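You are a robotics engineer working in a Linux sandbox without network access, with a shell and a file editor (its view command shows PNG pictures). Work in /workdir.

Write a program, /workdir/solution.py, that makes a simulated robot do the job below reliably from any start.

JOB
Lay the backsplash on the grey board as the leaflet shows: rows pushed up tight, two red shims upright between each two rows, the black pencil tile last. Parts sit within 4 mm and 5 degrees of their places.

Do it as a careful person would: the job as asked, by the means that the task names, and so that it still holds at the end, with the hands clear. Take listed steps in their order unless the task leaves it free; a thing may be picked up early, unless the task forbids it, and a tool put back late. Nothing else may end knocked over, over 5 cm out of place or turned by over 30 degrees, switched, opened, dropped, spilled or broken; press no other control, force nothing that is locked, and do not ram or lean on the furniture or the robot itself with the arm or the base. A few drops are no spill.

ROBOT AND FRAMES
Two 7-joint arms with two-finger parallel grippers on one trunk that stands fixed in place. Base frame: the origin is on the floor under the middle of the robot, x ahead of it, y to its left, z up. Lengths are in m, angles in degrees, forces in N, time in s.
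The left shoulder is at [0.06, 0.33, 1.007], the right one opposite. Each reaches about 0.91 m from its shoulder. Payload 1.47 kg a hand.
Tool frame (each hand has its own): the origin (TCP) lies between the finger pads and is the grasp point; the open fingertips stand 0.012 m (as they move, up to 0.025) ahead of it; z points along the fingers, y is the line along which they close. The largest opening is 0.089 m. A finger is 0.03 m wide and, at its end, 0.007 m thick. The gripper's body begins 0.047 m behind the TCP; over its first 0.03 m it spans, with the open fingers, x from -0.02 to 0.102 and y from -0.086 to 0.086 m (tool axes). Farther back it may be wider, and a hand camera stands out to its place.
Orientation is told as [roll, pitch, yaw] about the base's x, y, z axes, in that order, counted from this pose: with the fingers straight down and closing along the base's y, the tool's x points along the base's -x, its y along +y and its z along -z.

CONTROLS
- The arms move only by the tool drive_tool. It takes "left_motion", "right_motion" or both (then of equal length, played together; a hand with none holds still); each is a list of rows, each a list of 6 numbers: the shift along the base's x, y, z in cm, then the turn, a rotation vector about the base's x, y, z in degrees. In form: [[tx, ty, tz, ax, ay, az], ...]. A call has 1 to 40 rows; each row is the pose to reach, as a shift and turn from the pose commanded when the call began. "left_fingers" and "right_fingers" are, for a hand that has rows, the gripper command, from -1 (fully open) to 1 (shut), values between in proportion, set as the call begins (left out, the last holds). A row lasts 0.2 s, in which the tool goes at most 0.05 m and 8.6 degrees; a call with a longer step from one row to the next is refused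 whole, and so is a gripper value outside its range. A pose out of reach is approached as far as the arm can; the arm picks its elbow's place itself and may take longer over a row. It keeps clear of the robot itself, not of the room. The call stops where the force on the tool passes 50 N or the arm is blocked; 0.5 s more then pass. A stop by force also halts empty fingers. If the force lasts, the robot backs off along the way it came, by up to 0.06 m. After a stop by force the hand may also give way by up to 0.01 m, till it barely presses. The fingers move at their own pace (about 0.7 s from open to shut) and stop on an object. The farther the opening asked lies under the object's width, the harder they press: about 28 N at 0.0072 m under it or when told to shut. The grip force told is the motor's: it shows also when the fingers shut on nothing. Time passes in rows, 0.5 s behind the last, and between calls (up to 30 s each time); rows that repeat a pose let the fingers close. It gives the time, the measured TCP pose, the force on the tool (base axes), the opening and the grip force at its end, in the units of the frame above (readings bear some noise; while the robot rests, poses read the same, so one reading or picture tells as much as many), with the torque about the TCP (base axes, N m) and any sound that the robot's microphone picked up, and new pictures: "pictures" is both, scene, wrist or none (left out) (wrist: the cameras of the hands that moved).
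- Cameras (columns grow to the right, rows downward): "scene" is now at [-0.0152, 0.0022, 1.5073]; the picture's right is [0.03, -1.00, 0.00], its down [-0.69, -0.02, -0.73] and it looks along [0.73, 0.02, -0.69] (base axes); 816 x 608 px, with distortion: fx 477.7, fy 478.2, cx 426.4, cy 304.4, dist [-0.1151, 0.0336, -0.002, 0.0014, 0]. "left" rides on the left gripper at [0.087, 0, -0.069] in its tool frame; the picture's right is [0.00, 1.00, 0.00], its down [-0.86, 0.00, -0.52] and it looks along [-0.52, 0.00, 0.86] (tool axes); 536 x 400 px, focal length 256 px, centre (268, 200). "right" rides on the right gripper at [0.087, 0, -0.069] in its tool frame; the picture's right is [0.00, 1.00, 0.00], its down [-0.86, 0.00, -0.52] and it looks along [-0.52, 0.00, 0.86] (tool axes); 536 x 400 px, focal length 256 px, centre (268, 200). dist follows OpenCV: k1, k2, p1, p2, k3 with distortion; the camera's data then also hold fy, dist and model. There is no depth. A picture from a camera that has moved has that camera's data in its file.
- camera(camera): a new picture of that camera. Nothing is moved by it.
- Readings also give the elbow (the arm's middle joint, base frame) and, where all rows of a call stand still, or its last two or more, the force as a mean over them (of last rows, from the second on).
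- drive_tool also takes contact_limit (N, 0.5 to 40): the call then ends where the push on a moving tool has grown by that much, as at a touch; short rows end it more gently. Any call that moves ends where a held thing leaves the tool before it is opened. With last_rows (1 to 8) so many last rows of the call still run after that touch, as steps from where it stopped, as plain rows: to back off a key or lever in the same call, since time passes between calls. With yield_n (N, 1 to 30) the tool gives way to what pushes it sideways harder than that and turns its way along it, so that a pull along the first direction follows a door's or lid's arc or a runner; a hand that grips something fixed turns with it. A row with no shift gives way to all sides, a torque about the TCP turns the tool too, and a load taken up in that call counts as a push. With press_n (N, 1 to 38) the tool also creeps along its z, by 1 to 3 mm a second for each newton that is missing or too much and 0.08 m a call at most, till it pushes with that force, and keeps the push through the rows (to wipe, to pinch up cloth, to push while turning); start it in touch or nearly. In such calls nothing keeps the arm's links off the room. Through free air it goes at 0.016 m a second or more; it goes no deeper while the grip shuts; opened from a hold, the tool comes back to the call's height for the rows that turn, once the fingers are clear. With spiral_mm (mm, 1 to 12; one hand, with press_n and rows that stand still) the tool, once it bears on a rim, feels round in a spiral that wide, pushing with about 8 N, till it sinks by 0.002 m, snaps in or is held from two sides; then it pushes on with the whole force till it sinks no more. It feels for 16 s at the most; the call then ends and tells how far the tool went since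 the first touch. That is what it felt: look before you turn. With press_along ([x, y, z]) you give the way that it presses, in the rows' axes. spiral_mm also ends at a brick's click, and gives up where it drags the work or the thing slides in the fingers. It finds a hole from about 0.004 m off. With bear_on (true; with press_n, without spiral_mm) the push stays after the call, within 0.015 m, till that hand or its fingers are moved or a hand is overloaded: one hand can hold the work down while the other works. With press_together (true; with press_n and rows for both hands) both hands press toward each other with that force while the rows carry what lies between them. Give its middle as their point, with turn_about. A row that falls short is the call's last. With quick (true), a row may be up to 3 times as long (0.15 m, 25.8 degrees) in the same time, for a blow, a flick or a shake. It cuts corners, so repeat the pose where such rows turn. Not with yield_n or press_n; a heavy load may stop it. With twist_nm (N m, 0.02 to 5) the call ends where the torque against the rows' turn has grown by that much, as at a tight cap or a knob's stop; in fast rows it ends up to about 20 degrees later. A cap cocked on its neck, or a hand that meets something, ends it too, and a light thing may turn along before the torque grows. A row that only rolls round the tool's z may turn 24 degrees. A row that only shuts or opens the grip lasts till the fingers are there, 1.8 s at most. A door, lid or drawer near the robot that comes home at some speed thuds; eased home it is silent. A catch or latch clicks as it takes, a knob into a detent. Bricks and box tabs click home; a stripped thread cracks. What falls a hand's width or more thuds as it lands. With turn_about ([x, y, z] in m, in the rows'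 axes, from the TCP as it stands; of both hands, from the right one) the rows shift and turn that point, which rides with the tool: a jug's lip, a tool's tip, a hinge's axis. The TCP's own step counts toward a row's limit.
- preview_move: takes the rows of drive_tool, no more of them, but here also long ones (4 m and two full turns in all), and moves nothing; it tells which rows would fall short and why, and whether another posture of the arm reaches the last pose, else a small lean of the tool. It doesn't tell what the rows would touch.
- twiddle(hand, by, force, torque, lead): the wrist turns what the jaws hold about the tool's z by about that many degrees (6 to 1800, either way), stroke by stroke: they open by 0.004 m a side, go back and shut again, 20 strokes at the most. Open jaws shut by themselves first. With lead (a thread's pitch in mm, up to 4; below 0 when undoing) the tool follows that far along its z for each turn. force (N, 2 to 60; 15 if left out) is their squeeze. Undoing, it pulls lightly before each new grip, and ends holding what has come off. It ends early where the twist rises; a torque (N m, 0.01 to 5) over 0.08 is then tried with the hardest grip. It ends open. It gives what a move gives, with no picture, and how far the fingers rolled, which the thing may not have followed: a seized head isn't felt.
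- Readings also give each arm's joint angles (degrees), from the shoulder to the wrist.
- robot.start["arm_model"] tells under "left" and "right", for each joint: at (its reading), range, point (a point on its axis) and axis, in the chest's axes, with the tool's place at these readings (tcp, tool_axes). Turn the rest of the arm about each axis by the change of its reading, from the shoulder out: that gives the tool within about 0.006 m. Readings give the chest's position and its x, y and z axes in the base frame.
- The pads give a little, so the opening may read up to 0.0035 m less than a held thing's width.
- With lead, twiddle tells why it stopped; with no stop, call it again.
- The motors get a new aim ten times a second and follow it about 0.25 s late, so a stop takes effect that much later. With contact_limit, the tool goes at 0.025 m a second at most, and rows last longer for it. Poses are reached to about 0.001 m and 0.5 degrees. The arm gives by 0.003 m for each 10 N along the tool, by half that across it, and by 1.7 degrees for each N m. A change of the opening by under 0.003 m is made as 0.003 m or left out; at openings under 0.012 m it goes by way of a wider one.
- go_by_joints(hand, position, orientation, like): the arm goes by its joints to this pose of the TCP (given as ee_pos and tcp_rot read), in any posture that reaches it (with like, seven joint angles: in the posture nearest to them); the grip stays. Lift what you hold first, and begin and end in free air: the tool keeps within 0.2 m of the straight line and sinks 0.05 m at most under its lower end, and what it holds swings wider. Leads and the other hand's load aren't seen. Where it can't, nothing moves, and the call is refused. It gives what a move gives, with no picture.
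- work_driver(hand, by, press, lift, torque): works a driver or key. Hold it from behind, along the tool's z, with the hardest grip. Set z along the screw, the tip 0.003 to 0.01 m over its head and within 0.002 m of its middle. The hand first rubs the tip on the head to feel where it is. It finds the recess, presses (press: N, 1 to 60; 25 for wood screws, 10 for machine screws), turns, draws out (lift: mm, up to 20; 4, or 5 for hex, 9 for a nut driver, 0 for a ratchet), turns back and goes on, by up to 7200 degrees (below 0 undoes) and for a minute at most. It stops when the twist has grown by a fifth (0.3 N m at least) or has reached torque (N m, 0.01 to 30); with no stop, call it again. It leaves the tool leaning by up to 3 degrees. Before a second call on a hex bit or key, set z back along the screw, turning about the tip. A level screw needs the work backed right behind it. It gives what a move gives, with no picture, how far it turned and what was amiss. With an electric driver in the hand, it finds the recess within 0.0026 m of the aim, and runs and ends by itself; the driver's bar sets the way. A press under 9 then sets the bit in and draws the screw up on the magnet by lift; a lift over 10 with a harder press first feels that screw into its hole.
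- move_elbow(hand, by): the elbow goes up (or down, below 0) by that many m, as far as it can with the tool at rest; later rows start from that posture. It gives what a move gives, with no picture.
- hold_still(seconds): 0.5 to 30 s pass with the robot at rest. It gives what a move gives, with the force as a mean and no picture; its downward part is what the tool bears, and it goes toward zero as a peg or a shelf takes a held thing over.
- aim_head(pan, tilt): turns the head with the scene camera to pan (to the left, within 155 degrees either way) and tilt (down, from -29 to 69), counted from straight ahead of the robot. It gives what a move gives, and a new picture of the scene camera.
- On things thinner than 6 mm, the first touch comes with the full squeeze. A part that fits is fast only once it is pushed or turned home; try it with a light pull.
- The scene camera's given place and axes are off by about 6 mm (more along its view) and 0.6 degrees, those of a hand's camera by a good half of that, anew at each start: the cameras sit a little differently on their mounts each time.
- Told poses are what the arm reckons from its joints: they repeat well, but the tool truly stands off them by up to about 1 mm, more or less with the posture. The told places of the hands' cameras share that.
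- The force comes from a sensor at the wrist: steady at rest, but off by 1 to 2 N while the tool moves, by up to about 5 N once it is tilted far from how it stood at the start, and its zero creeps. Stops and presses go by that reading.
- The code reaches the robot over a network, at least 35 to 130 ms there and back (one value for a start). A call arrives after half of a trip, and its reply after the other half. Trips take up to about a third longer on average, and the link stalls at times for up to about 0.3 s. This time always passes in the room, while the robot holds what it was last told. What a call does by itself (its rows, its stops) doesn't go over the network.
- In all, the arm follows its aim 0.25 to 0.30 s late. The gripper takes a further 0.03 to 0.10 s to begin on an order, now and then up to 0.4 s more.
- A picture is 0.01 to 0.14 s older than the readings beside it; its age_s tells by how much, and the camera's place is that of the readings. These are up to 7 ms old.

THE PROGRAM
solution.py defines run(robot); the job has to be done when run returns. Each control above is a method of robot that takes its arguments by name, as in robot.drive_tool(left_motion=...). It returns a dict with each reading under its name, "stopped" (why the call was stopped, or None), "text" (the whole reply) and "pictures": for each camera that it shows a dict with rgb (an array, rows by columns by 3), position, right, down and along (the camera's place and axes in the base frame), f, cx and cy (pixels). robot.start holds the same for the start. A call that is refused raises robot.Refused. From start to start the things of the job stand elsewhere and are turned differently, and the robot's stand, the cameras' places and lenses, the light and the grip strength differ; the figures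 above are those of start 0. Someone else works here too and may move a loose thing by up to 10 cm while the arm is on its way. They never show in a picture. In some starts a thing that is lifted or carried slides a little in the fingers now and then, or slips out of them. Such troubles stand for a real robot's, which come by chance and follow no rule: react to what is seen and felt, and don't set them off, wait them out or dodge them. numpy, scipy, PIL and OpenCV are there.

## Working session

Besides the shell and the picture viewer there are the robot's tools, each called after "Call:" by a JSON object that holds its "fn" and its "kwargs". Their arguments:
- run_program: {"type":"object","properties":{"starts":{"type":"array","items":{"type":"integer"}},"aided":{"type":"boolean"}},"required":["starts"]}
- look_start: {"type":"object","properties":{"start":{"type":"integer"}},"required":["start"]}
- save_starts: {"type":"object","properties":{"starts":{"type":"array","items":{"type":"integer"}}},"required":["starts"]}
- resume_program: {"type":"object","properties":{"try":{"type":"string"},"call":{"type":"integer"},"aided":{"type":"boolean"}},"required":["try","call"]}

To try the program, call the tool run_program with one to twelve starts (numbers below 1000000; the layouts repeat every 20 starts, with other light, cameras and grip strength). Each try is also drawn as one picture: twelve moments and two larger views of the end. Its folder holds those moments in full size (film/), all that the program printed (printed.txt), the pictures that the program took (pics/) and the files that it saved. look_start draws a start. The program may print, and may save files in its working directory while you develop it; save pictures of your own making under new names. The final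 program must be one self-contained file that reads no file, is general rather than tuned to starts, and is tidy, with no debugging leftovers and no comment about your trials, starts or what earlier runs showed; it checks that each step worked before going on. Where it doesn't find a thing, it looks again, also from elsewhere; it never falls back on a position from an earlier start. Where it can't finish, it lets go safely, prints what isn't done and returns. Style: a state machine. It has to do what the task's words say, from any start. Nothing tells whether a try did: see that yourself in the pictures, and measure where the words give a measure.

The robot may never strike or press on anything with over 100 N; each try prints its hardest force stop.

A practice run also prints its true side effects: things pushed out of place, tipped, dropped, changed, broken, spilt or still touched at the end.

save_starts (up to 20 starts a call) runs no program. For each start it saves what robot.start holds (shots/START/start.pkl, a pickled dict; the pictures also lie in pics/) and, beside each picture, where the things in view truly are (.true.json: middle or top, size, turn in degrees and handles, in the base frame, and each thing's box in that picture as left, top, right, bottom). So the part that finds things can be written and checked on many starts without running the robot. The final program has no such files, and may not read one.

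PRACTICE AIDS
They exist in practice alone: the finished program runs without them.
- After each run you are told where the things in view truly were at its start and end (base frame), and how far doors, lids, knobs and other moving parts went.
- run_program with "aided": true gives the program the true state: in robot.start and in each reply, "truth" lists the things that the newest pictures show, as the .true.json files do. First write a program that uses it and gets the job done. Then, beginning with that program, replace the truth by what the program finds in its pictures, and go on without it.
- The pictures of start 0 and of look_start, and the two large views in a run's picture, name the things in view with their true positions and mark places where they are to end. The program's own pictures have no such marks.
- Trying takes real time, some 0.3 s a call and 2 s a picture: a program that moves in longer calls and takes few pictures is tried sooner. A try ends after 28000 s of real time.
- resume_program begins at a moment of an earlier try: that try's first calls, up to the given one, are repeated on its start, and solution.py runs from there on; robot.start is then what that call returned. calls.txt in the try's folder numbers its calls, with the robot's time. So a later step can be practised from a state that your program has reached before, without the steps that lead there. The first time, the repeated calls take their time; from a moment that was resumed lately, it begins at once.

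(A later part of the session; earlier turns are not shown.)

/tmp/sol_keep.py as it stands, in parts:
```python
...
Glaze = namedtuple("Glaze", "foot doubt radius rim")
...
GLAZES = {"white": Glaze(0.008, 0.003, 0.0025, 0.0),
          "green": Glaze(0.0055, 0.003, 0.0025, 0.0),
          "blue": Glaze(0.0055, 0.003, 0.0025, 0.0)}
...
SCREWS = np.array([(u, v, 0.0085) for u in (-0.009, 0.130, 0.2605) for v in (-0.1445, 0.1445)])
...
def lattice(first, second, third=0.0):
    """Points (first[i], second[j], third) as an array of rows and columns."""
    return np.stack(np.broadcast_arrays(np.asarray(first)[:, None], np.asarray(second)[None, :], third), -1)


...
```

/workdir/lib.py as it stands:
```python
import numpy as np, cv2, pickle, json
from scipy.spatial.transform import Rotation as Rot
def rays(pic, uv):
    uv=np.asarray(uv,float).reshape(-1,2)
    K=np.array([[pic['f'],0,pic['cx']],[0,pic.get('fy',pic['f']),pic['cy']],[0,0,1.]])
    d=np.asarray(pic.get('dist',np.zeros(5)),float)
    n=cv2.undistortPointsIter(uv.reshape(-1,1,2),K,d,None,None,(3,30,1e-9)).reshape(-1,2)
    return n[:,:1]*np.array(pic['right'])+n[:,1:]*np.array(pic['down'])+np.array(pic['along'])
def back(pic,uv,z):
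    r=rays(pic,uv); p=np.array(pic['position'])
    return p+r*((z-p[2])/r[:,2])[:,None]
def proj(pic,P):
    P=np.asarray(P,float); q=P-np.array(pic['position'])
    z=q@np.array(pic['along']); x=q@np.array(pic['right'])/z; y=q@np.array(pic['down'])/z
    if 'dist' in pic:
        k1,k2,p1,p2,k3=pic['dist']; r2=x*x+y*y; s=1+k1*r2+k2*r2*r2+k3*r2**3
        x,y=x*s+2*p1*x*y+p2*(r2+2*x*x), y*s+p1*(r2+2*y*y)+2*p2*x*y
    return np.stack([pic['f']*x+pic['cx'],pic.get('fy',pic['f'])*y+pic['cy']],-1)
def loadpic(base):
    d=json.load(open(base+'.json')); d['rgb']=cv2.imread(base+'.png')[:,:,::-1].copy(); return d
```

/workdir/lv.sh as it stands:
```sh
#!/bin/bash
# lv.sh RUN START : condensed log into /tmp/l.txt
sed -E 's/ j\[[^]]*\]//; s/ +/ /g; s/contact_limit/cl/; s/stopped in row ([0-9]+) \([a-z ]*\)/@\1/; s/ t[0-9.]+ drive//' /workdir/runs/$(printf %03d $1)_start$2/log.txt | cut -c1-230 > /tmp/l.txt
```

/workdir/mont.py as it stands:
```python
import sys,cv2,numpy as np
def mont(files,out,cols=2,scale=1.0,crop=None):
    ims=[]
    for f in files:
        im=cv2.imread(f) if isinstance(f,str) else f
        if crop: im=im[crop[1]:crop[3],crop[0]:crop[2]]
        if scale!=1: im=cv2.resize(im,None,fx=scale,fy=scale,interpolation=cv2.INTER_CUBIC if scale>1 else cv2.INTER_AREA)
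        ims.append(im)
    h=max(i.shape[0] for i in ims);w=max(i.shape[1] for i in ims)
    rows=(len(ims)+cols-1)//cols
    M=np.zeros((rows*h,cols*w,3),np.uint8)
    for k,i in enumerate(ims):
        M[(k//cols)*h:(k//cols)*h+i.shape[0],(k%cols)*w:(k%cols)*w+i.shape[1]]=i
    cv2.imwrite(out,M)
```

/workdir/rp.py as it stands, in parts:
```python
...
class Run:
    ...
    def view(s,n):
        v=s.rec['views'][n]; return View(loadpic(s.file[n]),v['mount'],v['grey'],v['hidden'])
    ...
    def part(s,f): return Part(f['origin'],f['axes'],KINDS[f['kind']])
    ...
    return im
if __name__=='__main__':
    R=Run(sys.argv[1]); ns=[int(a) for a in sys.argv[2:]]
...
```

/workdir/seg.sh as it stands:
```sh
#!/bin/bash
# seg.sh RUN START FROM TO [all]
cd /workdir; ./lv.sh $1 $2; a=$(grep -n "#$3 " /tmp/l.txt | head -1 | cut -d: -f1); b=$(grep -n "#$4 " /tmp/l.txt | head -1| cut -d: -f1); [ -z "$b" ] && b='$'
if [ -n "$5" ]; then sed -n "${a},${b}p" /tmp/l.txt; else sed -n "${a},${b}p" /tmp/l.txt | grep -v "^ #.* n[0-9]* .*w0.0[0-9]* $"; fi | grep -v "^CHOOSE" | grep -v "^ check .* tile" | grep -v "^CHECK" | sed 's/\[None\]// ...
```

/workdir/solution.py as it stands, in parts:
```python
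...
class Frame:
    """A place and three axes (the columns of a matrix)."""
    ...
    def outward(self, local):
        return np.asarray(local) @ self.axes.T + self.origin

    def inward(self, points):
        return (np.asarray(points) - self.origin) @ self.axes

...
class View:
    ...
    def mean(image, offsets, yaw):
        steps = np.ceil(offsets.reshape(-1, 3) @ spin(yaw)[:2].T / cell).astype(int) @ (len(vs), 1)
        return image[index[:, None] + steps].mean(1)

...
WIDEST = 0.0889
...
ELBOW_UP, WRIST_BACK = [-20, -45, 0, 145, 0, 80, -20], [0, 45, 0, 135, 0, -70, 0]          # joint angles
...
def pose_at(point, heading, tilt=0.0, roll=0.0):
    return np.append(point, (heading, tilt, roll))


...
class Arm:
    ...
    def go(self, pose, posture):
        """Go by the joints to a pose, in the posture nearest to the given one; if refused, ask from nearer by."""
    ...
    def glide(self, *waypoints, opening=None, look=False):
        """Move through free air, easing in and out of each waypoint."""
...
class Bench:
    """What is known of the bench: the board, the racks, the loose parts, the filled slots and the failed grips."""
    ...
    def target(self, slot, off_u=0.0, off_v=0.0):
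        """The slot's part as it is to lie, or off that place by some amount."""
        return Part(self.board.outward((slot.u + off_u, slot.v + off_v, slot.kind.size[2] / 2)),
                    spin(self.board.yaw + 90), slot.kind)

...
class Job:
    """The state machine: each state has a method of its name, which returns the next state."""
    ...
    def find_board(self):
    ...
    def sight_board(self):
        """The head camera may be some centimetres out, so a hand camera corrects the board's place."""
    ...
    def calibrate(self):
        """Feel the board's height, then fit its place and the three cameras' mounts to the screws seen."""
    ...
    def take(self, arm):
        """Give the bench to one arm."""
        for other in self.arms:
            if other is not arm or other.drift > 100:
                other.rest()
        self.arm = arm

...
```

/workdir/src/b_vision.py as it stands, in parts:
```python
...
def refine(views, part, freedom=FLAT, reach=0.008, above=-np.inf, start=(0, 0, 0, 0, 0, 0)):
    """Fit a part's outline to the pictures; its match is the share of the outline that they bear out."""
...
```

View /workdir/v/a.png

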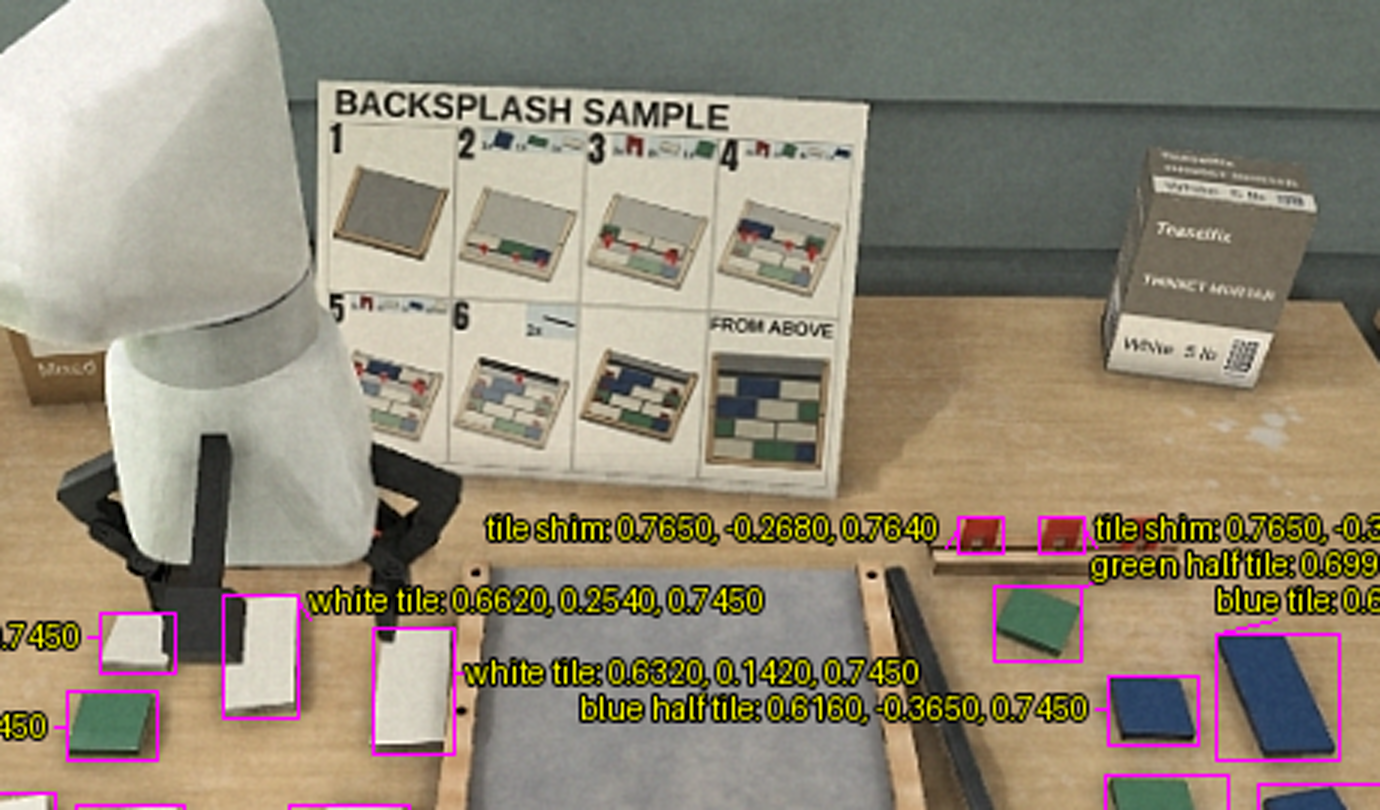

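```bash
cd /workdir && ./lv.sh 30 110; grep -n "check blue tile\|laid blue tile\|pencil tile uvh\|^SHIFT\|^PUSH.*row [45]" /tmp/l.txt | cut -c1-150 | tail -22; ./seg.sh 30 110 408 419 all | grep -v "check shim" | cut -c1-150
```

```text
607: check blue tile uvh [132.9 83. 5. ] rpy [ 0. 0. 89.7] m0.91 err [-0.9 0.5 -0.3]
678: laid blue tile uvh [195.1 27.4 5. ] rpy [ 0. 0. 90.3] m1.00 err [ 6.9 -0.1 0.3]
680:PUSH [white tile of row 4 at -82 mm]
688:PUSH [white half tile of row 4 at +110 mm]
722:PUSH [white half tile of row 4 at +110 mm]
753:PUSH [white tile of row 4 at -82 mm]
763:PUSH [blue tile of row 4 at +28 mm]
770: laid blue tile uvh [188.3 27.4 5. ] rpy [ 0. 0. 90.] m0.90 err [ 0.1 -0.1 0. ]
784: check blue tile uvh [132.2 83.1 5. ] rpy [ 0. 0. 90.2] m0.72 err [-1.6 0.6 0.2]
790: check blue tile uvh [186.2 28.1 5. ] rpy [ 0. 0. 90.2] m0.85 err [-2. 0.6 0.2]
798: seen pencil tile uvh [ 105.9 -219.7 -3. ] rpy [ 0. 0. -10.] m1.00 ('right', array([-9.7, 10. , 0. ]), 0.018)
816: laid pencil tile uvh [232.4 -1.7 8. ] rpy [ 0. 0. 90.2] m0.92 err [11.2 -1.7 0.2]
818:PUSH [pencil tile of row 5 at +0 mm]
826: laid pencil tile uvh [221.2 -1.7 8. ] rpy [ 0. 0. 90.] m0.90 err [ 0. -1.7 0. ]
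841: check blue tile uvh [132.5 83.2 5. ] rpy [ 0. 0. 89.7] m0.78 err [-1.3 0.7 -0.3]
847: check blue tile uvh [185.3 28.3 5. ] rpy [ 0. 0. 89.9] m1.00 err [-2.9 0.8 -0.1]
851: check pencil tile uvh [219.8 0.4 8. ] rpy [ 0. 0. 89.9] m0.83 err [-1.4 0.4 -0.1]
853:SHIFT [blue tile of row 4 at +28 mm]
862: laid blue tile uvh [187.1 27.4 5. ] rpy [ 0. 0. 89.7] m0.82 err [-1.1 -0.1 -0.3]
876: check blue tile uvh [132.8 83.2 5. ] rpy [ 0. 0. 90.] m0.78 err [-1. 0.7 0. ]
882: check blue tile uvh [187.5 27.4 5. ] rpy [ 0. 0. 90.1] m0.99 err [-0.7 -0.1 0.1]
886: check pencil tile uvh [221.8 -0.1 8. ] rpy [ 0. 0. 89.8] m0.88 err [ 0.6 -0.1 -0.2]
 #408 l n5 [259.7 -0.4 74. ] rot[ 0.1 -0.1 -179.7] F[-0.6 0.2 0.7] w0.0700 
 laid pencil tile  [221.2 -1.7 8. ] rpy [ 0. 0. 90.] m0.90 err [ 0. -1.7 0. ]
 #409 l n6 [149.3 -0.8 130.4] rot[ 0.1 -0.1 -179.3] F[-0.2 0.1 0.6] w0.0000 PIC 
 TRUE white tile [132.2 -30.7 5.3] -90.0 tilt 0
 #410 l n6 [ 9.3 0.1 129.5] rot[ 0.2 14.9 -179.3] F[-0.7 0.3 0.7] w0.0000 PIC 
 TRUE green tile [ 25.2 -26.2 5.3] 90.0 tilt 0
SHIFT [blue tile of row 4 at +28 mm]
 #411 l n8 [185.1 28.3 85.3] rot[ -0.1 -0.3 -179.4] F[-0.4 0.1 0.7] w0.0128 
 #412 l n3 [185. 28.3 50.2] rot[ -0.1 -0.3 -179.3] F[-0.3 0.1 0.8] w0.0128 
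 #413 l n16 [185.5 28.3 35.5] rot[ -0.1 -0.2 -179.3] F[-0.3 0. 1.2] w0.0128 cl=3.0 @13: TOUCH
 #414 l n5 [188.5 26.8 35.2] rot[ -0.1 -0.2 -179.4] F[-3. 0.9 5.1] w0.0128 press_n=5 
 #415 l n3 [189. 27.3 48.5] rot[ -0.1 -0.2 -179.3] F[-0.6 0. 0.9] w0.0128 
INSPECT [blue tile of row 4 at +28 mm]
 #416 l n5 [188.7 27.6 110.2] rot[ -0.1 -0.2 -179.4] F[-0.5 0.1 0.7] w0.0128 PIC 
 TRUE blue tile [190.5 27. 5.3] 90.0 tilt 0
 laid blue tile  [187.1 27.4 5. ] rpy [ 0. 0. 89.7] m0.82 err [-1.1 -0.1 -0.3]
 #417 l n3 [150. -0.2 129.4] rot[ -0.1 -0.2 -179.3] F[-0.4 -0.1 0.9] w0.0000 PIC 
 #418 l n6 [ 9.7 0.4 129.5] rot[ 0.3 14.9 -179.1] F[-0.7 0.5 0.7] w0.0000 PIC 
 TRUE green tile [ 25.2 -26.2 5.3] 90.0 tilt 0
FINISH [blue tile of row 4 at +28 mm]
 #419 l n16 [-117.7 360.1 269.3] rot[ 0.3 0.1 -179.6] F[-0.4 0. 0.8] w0.0000 
```

```bash
cd /workdir && cat src/[a-y]_*.py > solution.py && cat >> solution.py <<'EOF'


def run(robot):
    job = Job(robot)
    job.find_board(); job.sight_board(); job.calibrate()
    arm, board = job.arms[1], job.bench.board
    job.take(arm)
    arm.glide(pose_at(board.outward((0.2, -0.15, 0.2)), 0))
    arm.go(pose_at(board.outward((0.25, -0.15, 0.2)), 180, -15), ELBOW_UP)
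    for u, v, h in ((0.34, -0.15, 0.10), (0.365, -0.15, 0.082), (0.368, -0.143, 0.076), (0.368, -0.157, 0.088), (0.36, -0.15, 0.07)):
        arm.glide(pose_at(board.outward((u, v, h)), 180, -29), opening=WIDEST, look=True)
    arm.glide(pose_at(board.outward((0.25, -0.15, 0.2)), 180, -15))
    print(board.origin, board.yaw, arm.mount)
EOF
cat > t_bias.py <<'EOF'
"""bias of the check's and the inspection's fits against the truth, by slot"""
from rp import *
import collections
D=collections.defaultdict(list)
for d in sorted(sum([glob.glob(f'runs/{int(r):03d}_*') for r in sys.argv[1:]],[])):
    rec=pickle.load(open(d+'/rec.pkl','rb')); b=Bench(Frame(*rec['board']))
    for f in rec['fits']:
        if f['state'] not in ('check','inspect') or f['kind']=='shim' or f['out'][2]<0.45: continue
        o=f['out'][0]; T=[t for n in f['views'] for t in rec['views'][n]['truth'] if t['name']==f['kind'] and np.linalg.norm(o[:2]-t['centre'][:2])<0.008]
        if not T: continue
        s=min(b.slots,key=lambda s:np.linalg.norm(b.target(s).origin-o))
        if s.kind.name!=f['kind']: continue
        c=np.array(T[0]['centre']); true=np.append(b.board.origin[:2].round(2),0.751)
        D[(f['state'],s.row,-s.v,s.kind.name)].append((b.board.inward(o)-(c-true))[:2]*1000)
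for k in sorted(D):
    a=np.array(D[k]); print(k,len(a),'u %+.1f sd %.1f [%+.1f %+.1f]  v %+.1f sd %.1f [%+.1f %+.1f]'%(a[:,0].mean(),a[:,0].std(),a[:,0].min(),a[:,0].max(),a[:,1].mean(),a[:,1].std(),a[:,1].min(),a[:,1].max()))
EOF
python3 t_bias.py 21 22 25 26 27 30
```

```text
('check', 0, -0.0825, 'white tile') 330 u -0.7 sd 0.4 [-1.8 +0.7]  v +0.7 sd 0.7 [-1.2 +2.1]
('check', 0, 0.0275, 'green tile') 326 u +0.1 sd 0.4 [-0.9 +1.3]  v -1.4 sd 0.7 [-2.8 +0.5]
('check', 0, 0.11, 'blue half tile') 334 u +0.6 sd 0.5 [-1.2 +1.9]  v +0.2 sd 0.7 [-1.3 +1.8]
('check', 1, -0.11, 'green half tile') 289 u +0.1 sd 0.5 [-1.2 +2.2]  v +0.5 sd 0.7 [-1.5 +2.0]
('check', 1, -0.0275, 'white tile') 283 u +0.1 sd 0.5 [-1.4 +1.3]  v +0.4 sd 0.5 [-1.1 +1.6]
('check', 1, 0.0825, 'white tile') 286 u +0.1 sd 0.4 [-1.0 +1.4]  v -0.2 sd 0.5 [-1.5 +1.0]
('check', 2, -0.0825, 'blue tile') 230 u +0.3 sd 0.6 [-1.2 +1.6]  v +0.0 sd 0.5 [-1.5 +1.5]
('check', 2, 0.0275, 'white tile') 226 u +0.2 sd 0.6 [-1.1 +1.3]  v +0.1 sd 0.5 [-1.2 +1.2]
('check', 2, 0.11, 'green half tile') 227 u +0.5 sd 0.6 [-1.3 +2.2]  v -0.3 sd 0.6 [-1.6 +1.4]
('check', 3, -0.11, 'white half tile') 169 u -0.3 sd 0.5 [-1.6 +1.0]  v +0.9 sd 0.4 [-0.9 +1.8]
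('check', 3, -0.0275, 'blue tile') 163 u -0.6 sd 0.5 [-2.5 +0.7]  v -0.3 sd 0.5 [-1.6 +0.7]
('check', 3, 0.0825, 'white tile') 167 u -0.2 sd 0.8 [-2.3 +1.4]  v -0.2 sd 0.3 [-1.4 +0.6]
('inspect', 0, -0.0825, 'white tile') 41 u -0.1 sd 0.6 [-1.4 +1.1]  v +0.6 sd 0.7 [-1.0 +2.0]
('inspect', 0, 0.0275, 'green tile') 39 u +0.1 sd 0.6 [-1.1 +1.2]  v -0.8 sd 0.7 [-2.0 +1.3]
('inspect', 0, 0.11, 'blue half tile') 32 u +0.0 sd 0.6 [-1.0 +1.5]  v +0.5 sd 0.6 [-1.1 +1.8]
('inspect', 1, -0.11, 'green half tile') 36 u -0.1 sd 0.8 [-1.9 +1.7]  v +0.2 sd 0.6 [-1.5 +1.4]
('inspect', 1, -0.0275, 'white tile') 37 u -0.0 sd 0.6 [-1.1 +1.2]  v +0.9 sd 0.7 [-0.4 +2.2]
('inspect', 1, 0.0825, 'white tile') 32 u +0.0 sd 0.8 [-1.1 +1.5]  v +0.8 sd 0.9 [-1.0 +2.3]
('inspect', 2, -0.0825, 'blue tile') 29 u +0.1 sd 0.9 [-1.2 +2.1]  v -1.0 sd 0.7 [-2.7 +0.9]
('inspect', 2, 0.0275, 'white tile') 35 u -0.1 sd 0.7 [-1.3 +1.2]  v +0.9 sd 0.7 [-0.3 +2.4]
('inspect', 2, 0.11, 'green half tile') 31 u -0.0 sd 0.7 [-1.7 +1.5]  v +0.2 sd 0.6 [-1.3 +1.6]
('inspect', 3, -0.11, 'white half tile') 33 u -0.0 sd 0.5 [-1.3 +1.2]  v +0.9 sd 0.8 [-0.7 +2.6]
('inspect', 3, -0.0275, 'blue tile') 35 u -0.2 sd 1.1 [-2.9 +2.0]  v -0.7 sd 0.8 [-2.1 +0.6]
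('inspect', 3, 0.0825, 'white tile') 31 u +0.1 sd 0.8 [-1.5 +1.7]  v +0.6 sd 0.9 [-0.7 +2.2]
```

Call:
{"fn": "run_program", "kwargs": {"starts": [2], "aided": true}}

```text
start 2: the program ran to its end; ended at 69 s after 25 calls; force stops 0; side effects: none; picture: runs/031_start2/film.png
truly, at the start (base frame, m): white tile middle [0.361, 0.232, 0.745], turned 10.0 degrees; green tile middle [0.35, -0.29, 0.745], turned -2.0 degrees; blue half tile middle [0.47, -0.304, 0.745], turned -7.0 degrees; green half tile middle [0.468, 0.391, 0.745], turned -16.0 degrees; white tile middle [0.509, 0.312, 0.745], turned 4.0 degrees; white tile middle [0.349, 0.418, 0.745], turned 14.0 degrees; tile shim middle [0.615, 0.362, 0.764], turned -90.0 degrees; tile shim middle [0.615, -0.218, 0.764], turned -90.0 degrees; blue tile middle [0.514, -0.406, 0.745], turned -14.0 degrees; white tile middle [0.37, 0.313, 0.745], turned -8.0 degrees; green half tile middle [0.55, -0.31, 0.745], turned 12.0 degrees; tile shim middle [0.615, 0.3, 0.764], turned -90.0 degrees; tile shim middle [0.615, -0.28, 0.764], turned -90.0 degrees; white half tile middle [0.555, 0.384, 0.745], turned -8.0 degrees; blue tile middle [0.379, -0.408, 0.745], turned -32.0 degrees; white tile middle [0.533, 0.198, 0.745], turned 0.0 degrees
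truly, at the end (base frame, m): white tile middle [0.361, 0.232, 0.745], turned 10.0 degrees; green tile middle [0.35, -0.29, 0.745], turned -2.0 degrees; blue half tile middle [0.47, -0.304, 0.745], turned -7.0 degrees; green half tile middle [0.468, 0.391, 0.745], turned -16.0 degrees; white tile middle [0.509, 0.312, 0.745], turned 4.0 degrees; white tile middle [0.349, 0.418, 0.745], turned 14.0 degrees; tile shim middle [0.615, 0.362, 0.764], turned -90.0 degrees; tile shim middle [0.615, -0.218, 0.764], turned -90.0 degrees; blue tile middle [0.514, -0.406, 0.745], turned -14.0 degrees; white tile middle [0.37, 0.313, 0.745], turned -8.0 degrees; green half tile middle [0.55, -0.31, 0.745], turned 12.0 degrees; tile shim middle [0.615, 0.3, 0.764], turned -90.0 degrees; tile shim middle [0.615, -0.28, 0.764], turned -90.0 degrees; white half tile middle [0.555, 0.384, 0.745], turned -8.0 degrees; blue tile middle [0.379, -0.408, 0.745], turned -32.0 degrees; white tile middle [0.533, 0.198, 0.745], turned 0.0 degrees
[0.32051681 0.0099014  0.75105   ] 0.013663922629117425 [-0.00131738 -0.00203181 -0.00323205  0.0042623   0.00752964  0.00092733]
```

```bash
cd /workdir && cp final_029.py solution.py; ls runs/031_start2/pics | grep png | tail -6; python3 - <<'EOF'
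import cv2,glob,numpy as np
fs=sorted(glob.glob('/workdir/runs/031_start2/pics/*_right.png'))[-5:]
ims=[cv2.imread(f)[::-1,::-1] for f in fs[1:3]]
cv2.imwrite('/workdir/v/a.png',cv2.resize(np.hstack([i[40:360,120:420] for i in ims]),None,fx=2.6,fy=2.6,interpolation=cv2.INTER_CUBIC))
EOF
```

```text
021_right.png
028_right.png
030_right.png
031_right.png
032_right.png
033_right.png
```

View /workdir/v/a.png

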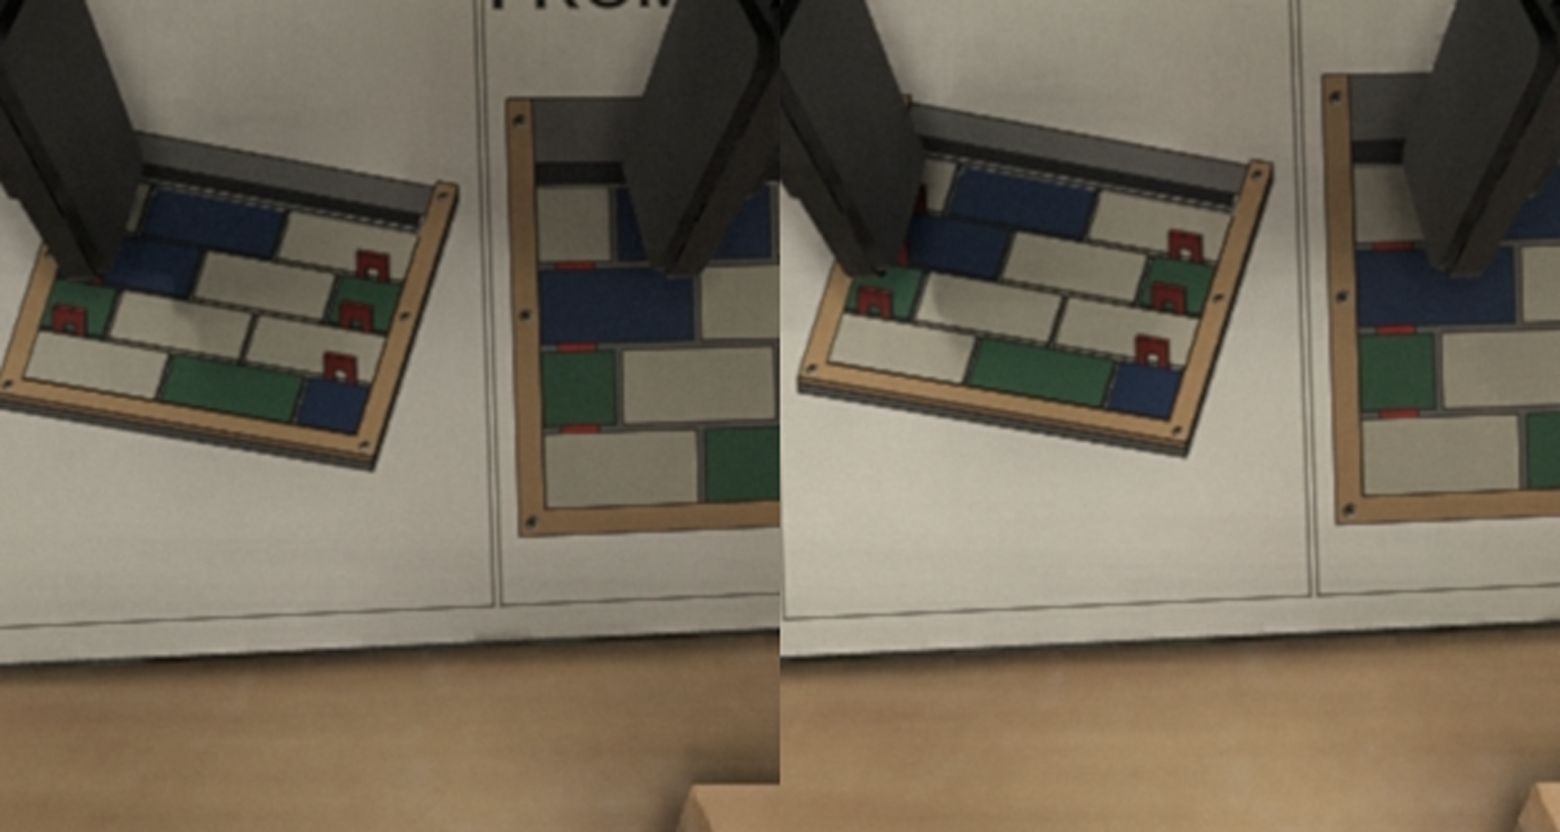

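```bash
cd /workdir && cat > t_leaf2.py <<'EOF'
from rp import *
board=Frame(np.array([0.3205,0.0099,0.751]),np.eye(3)); mount=np.array([-0.00131738,-0.00203181,-0.00323205,0.0042623,0.00752964,0.00092733])
out=[]
for n in (28,30,31,32,33):
    im=cv2.imread(f'runs/031_start2/pics/{n:03d}_right.png')[::-1,::-1].copy(); out.append(im)
mont(out,'v/b.png',3)
EOF
python3 t_leaf2.py
```

```text
(no output)
```

View /workdir/v/b.png

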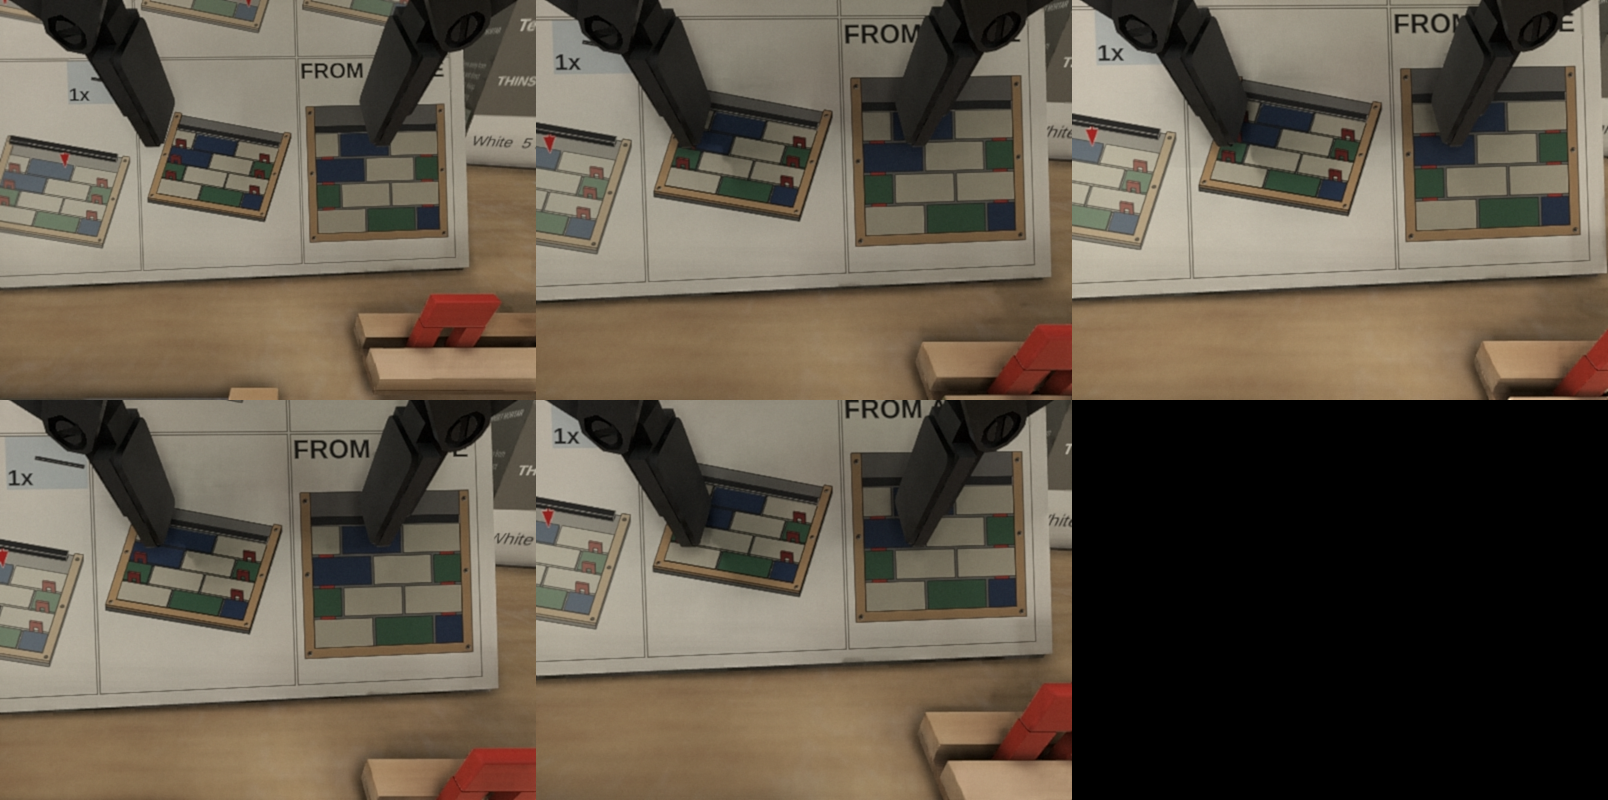

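```bash
cd /workdir && cat > t_leaf2.py <<'EOF'
from rp import *
from scipy.ndimage import gaussian_filter1d
C={30:[(851-536,77),(1021-536,76),(1025-536,238),(856-536,245)],31:[(1401-1072,68),(1577-1072,66),(1581-1072,234),(1406-1072,241)],
   32:[(300,92),(469,90),(473,251),(305,258)],33:[(851-536,53),(1022-536,52),(1027-536,216),(857-536,222)]}
M=np.float32([(275,153.5),(275,-153.5),(-18,-153.5),(-18,153.5)]); S=SCREWS[:,:2]*1000
us,vs=np.arange(285,-28,-0.25),np.arange(163,-163,-0.25); G=lattice(us,vs)[...,:2].astype(np.float32); R=[]
for n,c in C.items():
    im=cv2.imread(f'runs/031_start2/pics/{n:03d}_right.png')[::-1,::-1].astype(np.float32)
    H=cv2.getPerspectiveTransform(M,np.float32(c))
    for it in range(5):
        P=[]
        for s in S:
            g=(s+lattice(*[np.arange(-6,6.1,0.25)]*2)[...,:2]).astype(np.float32); p=cv2.perspectiveTransform(g,H)
            r=cv2.remap(im[...,2],p[...,0],p[...,1],cv2.INTER_CUBIC); d=np.linalg.norm(g-s,axis=-1)
            w=np.clip(np.percentile(r,75)*0.85-r,0,None)*(d<5.5); P.append((p*w[...,None]).sum((0,1))/w.sum())
        H,_=cv2.findHomography(S,np.array(P))
    print(n,'screw misses',np.linalg.norm(cv2.perspectiveTransform(S[None],H)[0]-P,axis=1).round(2))
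    p=cv2.perspectiveTransform(G,H); R.append(cv2.remap(im,p[...,0],p[...,1],cv2.INTER_CUBIC))
A=np.median(R,0); L=np.log(A.mean(-1)+5)
def steps(x,prof,th=0.012):
    g=gaussian_filter1d(prof,3,order=1); return [('%+.1f'%x[i])+('^' if g[i]>0 else 'v') for i in range(1,len(g)-1) if abs(g[i])>th and abs(g[i])>=abs(g[i-1]) and abs(g[i])>abs(g[i+1])]
for lo,hi in ((140,150),(88,95),(-80,-62),(-95,-88),(-150,-140)): print('u edges at v',lo,hi,*steps(us,L[:,(vs>lo)&(vs<hi)].mean(1)))
for row in range(4): print('v edges row',row+1,*steps(vs,L[(us>row*54.4+6)&(us<row*54.4+22)].mean(0)))
red=np.clip(np.log(A[...,2]+5)-np.log(A[...,1]+5)-0.45,0,None)
for k in (1,2,3):
    for sg in (1,-1):
        w=red*((abs(G[...,0]-(k*54.4-2.2))<8)&(abs(G[...,1]-sg*110)<20)); print('shim',k,((G*w[...,None]).sum((0,1))/w.sum()).round(1),end='; ')
cv2.imwrite('v/a.png',cv2.resize(np.clip(A*1.6,0,255),None,fx=0.6,fy=0.6))
EOF
python3 t_leaf2.py
```

```text
30 screw misses [0.06 0.02 0.11 0.03 0.05 0.03]
31 screw misses [0.1  0.03 0.17 0.02 0.08 0.04]
32 screw misses [0.02 0.1  0.05 0.17 0.06 0.09]
33 screw misses [0.05 0.08 0.03 0.13 0.03 0.06]
u edges at v 140 150 +276.0v +272.5^ +263.2v +258.0^ +132.5v +127.5^ -6.2v -11.5^ -19.5^
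u edges at v 88 95 +275.2v +231.8v +217.5^ +165.5v +160.0v +109.2^ +105.5v +56.5v +53.5^ +48.5^ +0.5v -2.5^ -16.2v -19.5^
u edges at v -80 -62 +280.2^ +275.2v +231.8v +217.0^ +165.5v +159.0^ +110.5v +103.8^ +55.2v +50.2v +47.2^ -1.2^ -19.2^
u edges at v -95 -88 +275.5v +272.0^ +231.8v +217.0^ +165.8v +160.5v +108.5^ +104.0^ +55.2v +49.8v -1.0^ -16.2v -19.5^
u edges at v -150 -140 +275.8v +262.8v +258.2^ +132.8v +127.8^ -6.2v -11.2^ -16.2v -19.5^
v edges row 1 +153.5v +150.2^ +136.5v +133.5^ +30.2v +25.0v -78.0v -81.2^ -85.0v -136.2^ -151.0v -154.5^
v edges row 2 +153.5v +150.2^ +135.5v +132.2^ +84.0^ +79.0^ -24.8v -31.2^ -134.8v -137.8^ -151.2v -154.5^
v edges row 3 +153.5v +147.5v +142.2^ +135.2v +132.0^ +29.2^ +23.8^ -79.8v -85.0v -133.5v -136.8^ -141.5v -146.8^ -151.2v -154.5^
v edges row 4 +153.5v +136.2v +133.5^ +85.5v +79.8v +76.0^ -25.8^ -31.5^ -134.8v -137.8^ -151.2v -154.5^
shim 1 [ 52.2 109.1]; shim 1 [  51.4 -110.5]; shim 2 [107.5 109.4]; shim 2 [ 107.3 -111.1]; shim 3 [161.8 109. ]; shim 3 [ 162.2 -110.5]; [ WARN:0@1.118] global loadsave.cpp:1063 imwrite_ Unsupported depth image for selected encoder is fallbacked to CV_8U.
```

View /workdir/v/a.png

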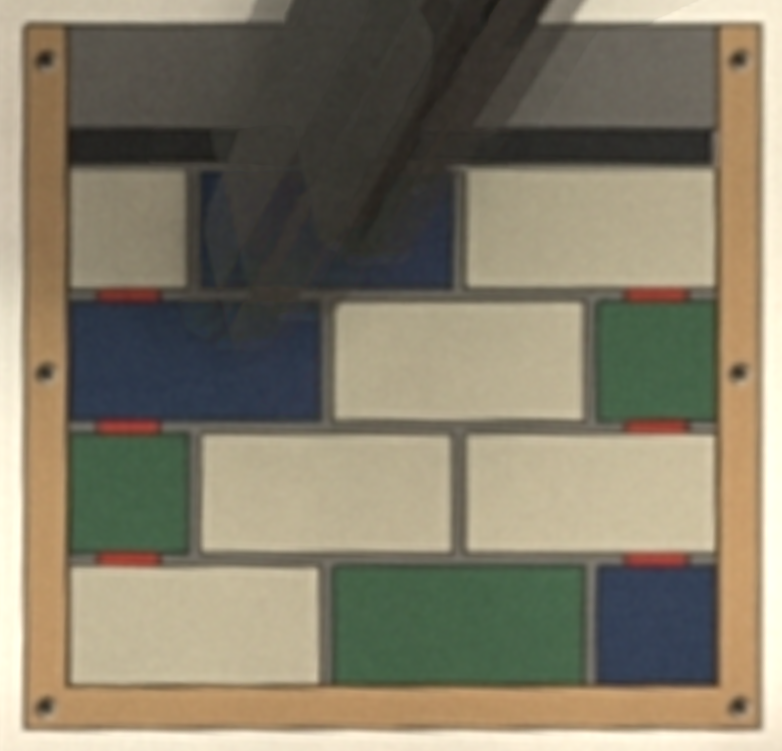

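```bash
cd /workdir && nproc && cat > t_sweep.py <<'EOF'
"""re-fit recorded tile fits with other glaze models"""
from rp import *
import collections, multiprocessing as mp
OPT=[(f,r,m) for f in (0.0,-0.002,0.002) for r in (0.001,0.0018,0.0025) for m in (0.0,0.0005)]
def job(d):
    R=Run(d); b=Bench(R.board); true=np.append(b.board.origin[:2].round(2),0.751); out=[]; V={}; seen=set()
    for f in R.fits:
        if f['state'] not in ('check','inspect') or f['kind'] in('shim','pencil tile') or f['out'][2]<0.6: continue
        o=f['out'][0]; T=[t for n in f['views'] for t in R.rec['views'][n]['truth'] if t['name']==f['kind'] and np.linalg.norm(o[:2]-t['centre'][:2])<0.008]
        s=min(b.slots,key=lambda s:np.linalg.norm(b.target(s).origin-o))
        if not T or s.kind.name!=f['kind'] or (f['state'],s) in seen or any(n not in R.file for n in f['views']): continue
        seen.add((f['state'],s)); vs=[V.setdefault(n,None) or V.__setitem__(n,R.view(n)) or V[n] for n in f['views']]; p=R.part(f); es=[]
        for df,r,m in OPT:
            g=p.kind.glaze; q=refine(vs,replace(p,kind=p.kind._replace(glaze=Glaze(g.foot+df,g.doubt,r,m))),reach=f['reach'])
            es.append([*((b.board.inward(q.origin)-(np.array(T[0]['centre'])-true))[:2]*1000),q.match])
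        out.append((f['state'],p.kind.colour,es))
    return out
if __name__=='__main__':
    with mp.Pool() as P: A=sum(P.map(job,sorted(glob.glob('runs/025_*')+glob.glob('runs/030_*'))),[])
    for k,o in enumerate(OPT):
        print(np.array(o)*1000,' | '.join('%s %s'%(st[:2]+c[0],'%.2f %.2f m%.2f'%(*np.sqrt((a[:,:2]**2).mean(0)),a[:,2].mean())) for st in('inspect','check') for c in GLAZES for a in [np.array([e[k] for s,cc,e in A if s==st and cc==c])]))
EOF
OMP_NUM_THREADS=1 timeout 550 python3 t_sweep.py
```

```text
2
[0. 1. 0.] inw 0.59 1.11 m1.00 | ing 0.62 0.81 m0.98 | inb 0.87 1.06 m1.00 | chw 0.62 0.63 m0.99 | chg 0.83 0.76 m0.91 | chb 0.77 0.72 m0.97
[0.  1.  0.5] inw 0.59 1.00 m1.00 | ing 0.69 0.75 m0.85 | inb 0.87 0.93 m0.99 | chw 0.59 0.67 m0.99 | chg 0.91 1.01 m0.89 | chb 0.68 0.67 m0.95
[0.  1.8 0. ] inw 0.59 1.23 m1.00 | ing 0.62 0.77 m0.96 | inb 0.87 1.05 m1.00 | chw 0.64 0.68 m0.99 | chg 0.83 0.88 m0.90 | chb 0.75 0.62 m0.97
[0.  1.8 0.5] inw 0.59 1.12 m1.00 | ing 0.75 0.71 m0.77 | inb 0.85 0.92 m0.96 | chw 0.62 0.76 m0.99 | chg 0.92 1.21 m0.88 | chb 0.66 0.60 m0.94
[0.  2.5 0. ] inw 0.60 1.33 m1.00 | ing 0.62 0.76 m0.93 | inb 0.87 1.07 m1.00 | chw 0.67 0.77 m0.99 | chg 0.85 1.03 m0.89 | chb 0.76 0.58 m0.96
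[0.  2.5 0.5] inw 0.60 1.21 m1.00 | ing 0.80 0.74 m0.71 | inb 0.83 0.93 m0.92 | chw 0.66 0.87 m0.99 | chg 0.95 1.40 m0.87 | chb 0.65 0.58 m0.90
[-2.  1.  0.] inw 0.60 1.38 m1.00 | ing 0.61 0.85 m0.98 | inb 0.87 1.20 m0.99 | chw 0.67 0.63 m0.95 | chg 0.78 0.77 m0.90 | chb 0.76 0.68 m0.95
[-2.   1.   0.5] inw 0.60 1.24 m1.00 | ing 0.69 0.75 m0.88 | inb 0.87 1.01 m0.99 | chw 0.62 0.72 m0.99 | chg 0.85 1.05 m0.89 | chb 0.68 0.61 m0.96
[-2.   1.8  0. ] inw 0.60 1.49 m1.00 | ing 0.62 0.89 m0.98 | inb 0.87 1.20 m1.00 | chw 0.70 0.73 m0.96 | chg 0.82 0.94 m0.90 | chb 0.77 0.60 m0.96
[-2.   1.8  0.5] inw 0.60 1.38 m1.00 | ing 0.71 0.77 m0.80 | inb 0.85 1.04 m0.97 | chw 0.67 0.83 m0.99 | chg 0.88 1.28 m0.88 | chb 0.70 0.58 m0.95
[-2.   2.5  0. ] inw 0.61 1.61 m1.00 | ing 0.62 0.95 m0.96 | inb 0.87 1.25 m1.00 | chw 0.74 0.85 m0.97 | chg 0.86 1.13 m0.89 | chb 0.80 0.59 m0.96
[-2.   2.5  0.5] inw 0.61 1.49 m1.00 | ing 0.78 0.84 m0.74 | inb 0.83 1.10 m0.93 | chw 0.72 0.96 m0.98 | chg 0.91 1.49 m0.87 | chb 0.72 0.61 m0.93
[2. 1. 0.] inw 0.59 0.89 m1.00 | ing 0.62 0.93 m0.97 | inb 0.87 1.06 m1.00 | chw 0.59 0.62 m0.99 | chg 0.93 0.79 m0.90 | chb 0.83 0.82 m0.97
[2.  1.  0.5] inw 0.58 0.80 m1.00 | ing 0.69 0.89 m0.82 | inb 0.87 0.97 m0.99 | chw 0.59 0.64 m0.99 | chg 1.03 1.00 m0.87 | chb 0.72 0.78 m0.95
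[2.  1.8 0. ] inw 0.59 0.98 m1.00 | ing 0.62 0.82 m0.94 | inb 0.87 1.00 m1.00 | chw 0.60 0.64 m0.99 | chg 0.91 0.86 m0.89 | chb 0.77 0.70 m0.97
[2.  1.8 0.5] inw 0.59 0.88 m1.00 | ing 0.71 0.81 m0.72 | inb 0.86 0.91 m0.96 | chw 0.61 0.70 m0.99 | chg 1.03 1.16 m0.86 | chb 0.68 0.67 m0.92
[2.  2.5 0. ] inw 0.59 1.08 m1.00 | ing 0.62 0.74 m0.90 | inb 0.87 0.98 m1.00 | chw 0.62 0.70 m0.99 | chg 0.92 0.98 m0.88 | chb 0.74 0.63 m0.96
[2.  2.5 0.5] inw 0.59 0.95 m0.99 | ing 0.80 0.82 m0.63 | inb 0.84 0.87 m0.91 | chw 0.63 0.81 m0.98 | chg 1.06 1.35 m0.84 | chb 0.66 0.61 m0.88
```

```bash
cd /workdir && d=runs/029_start113; ls $d/pics | grep png | sed -n 12,60p | tr '\n' ' '; echo; grep -v drive_tool $d/calls.txt | tr '\n' ';'; echo; awk 'NR>1{dt=$2-p; if(dt>8) printf "%s:%.0fs ", $1, dt} {p=$2}' $d/calls.txt
```

```text
020_right.png 021_right.png 027_scene.png 028_right.png 044_right.png 048_left.png 079_left.png 092_left.png 100_left.png 102_right.png 115_right.png 136_left.png 137_left.png 138_left.png 151_left.png 152_left.png 164_left.png 165_left.png 178_left.png 191_right.png 203_right.png 204_right.png 212_left.png 223_left.png 224_left.png 236_left.png 237_left.png 239_right.png 251_right.png 252_right.png 264_right.png 266_left.png 278_left.png 291_right.png 302_right.png 303_right.png 310_left.png 321_left.png 322_left.png 335_right.png 336_right.png 338_left.png 350_left.png 356_left.png 357_left.png 360_scene.png 361_left.png 362_left.png 363_left.png 
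1 3.4 s go_by_joints;2 6.9 s go_by_joints;3 8.1 s aim_head;19 59.6 s camera;33 94.6 s go_by_joints;310 779.0 s camera;333 846.3 s go_by_joints;
226:8s 330:8s 357:9s 
```

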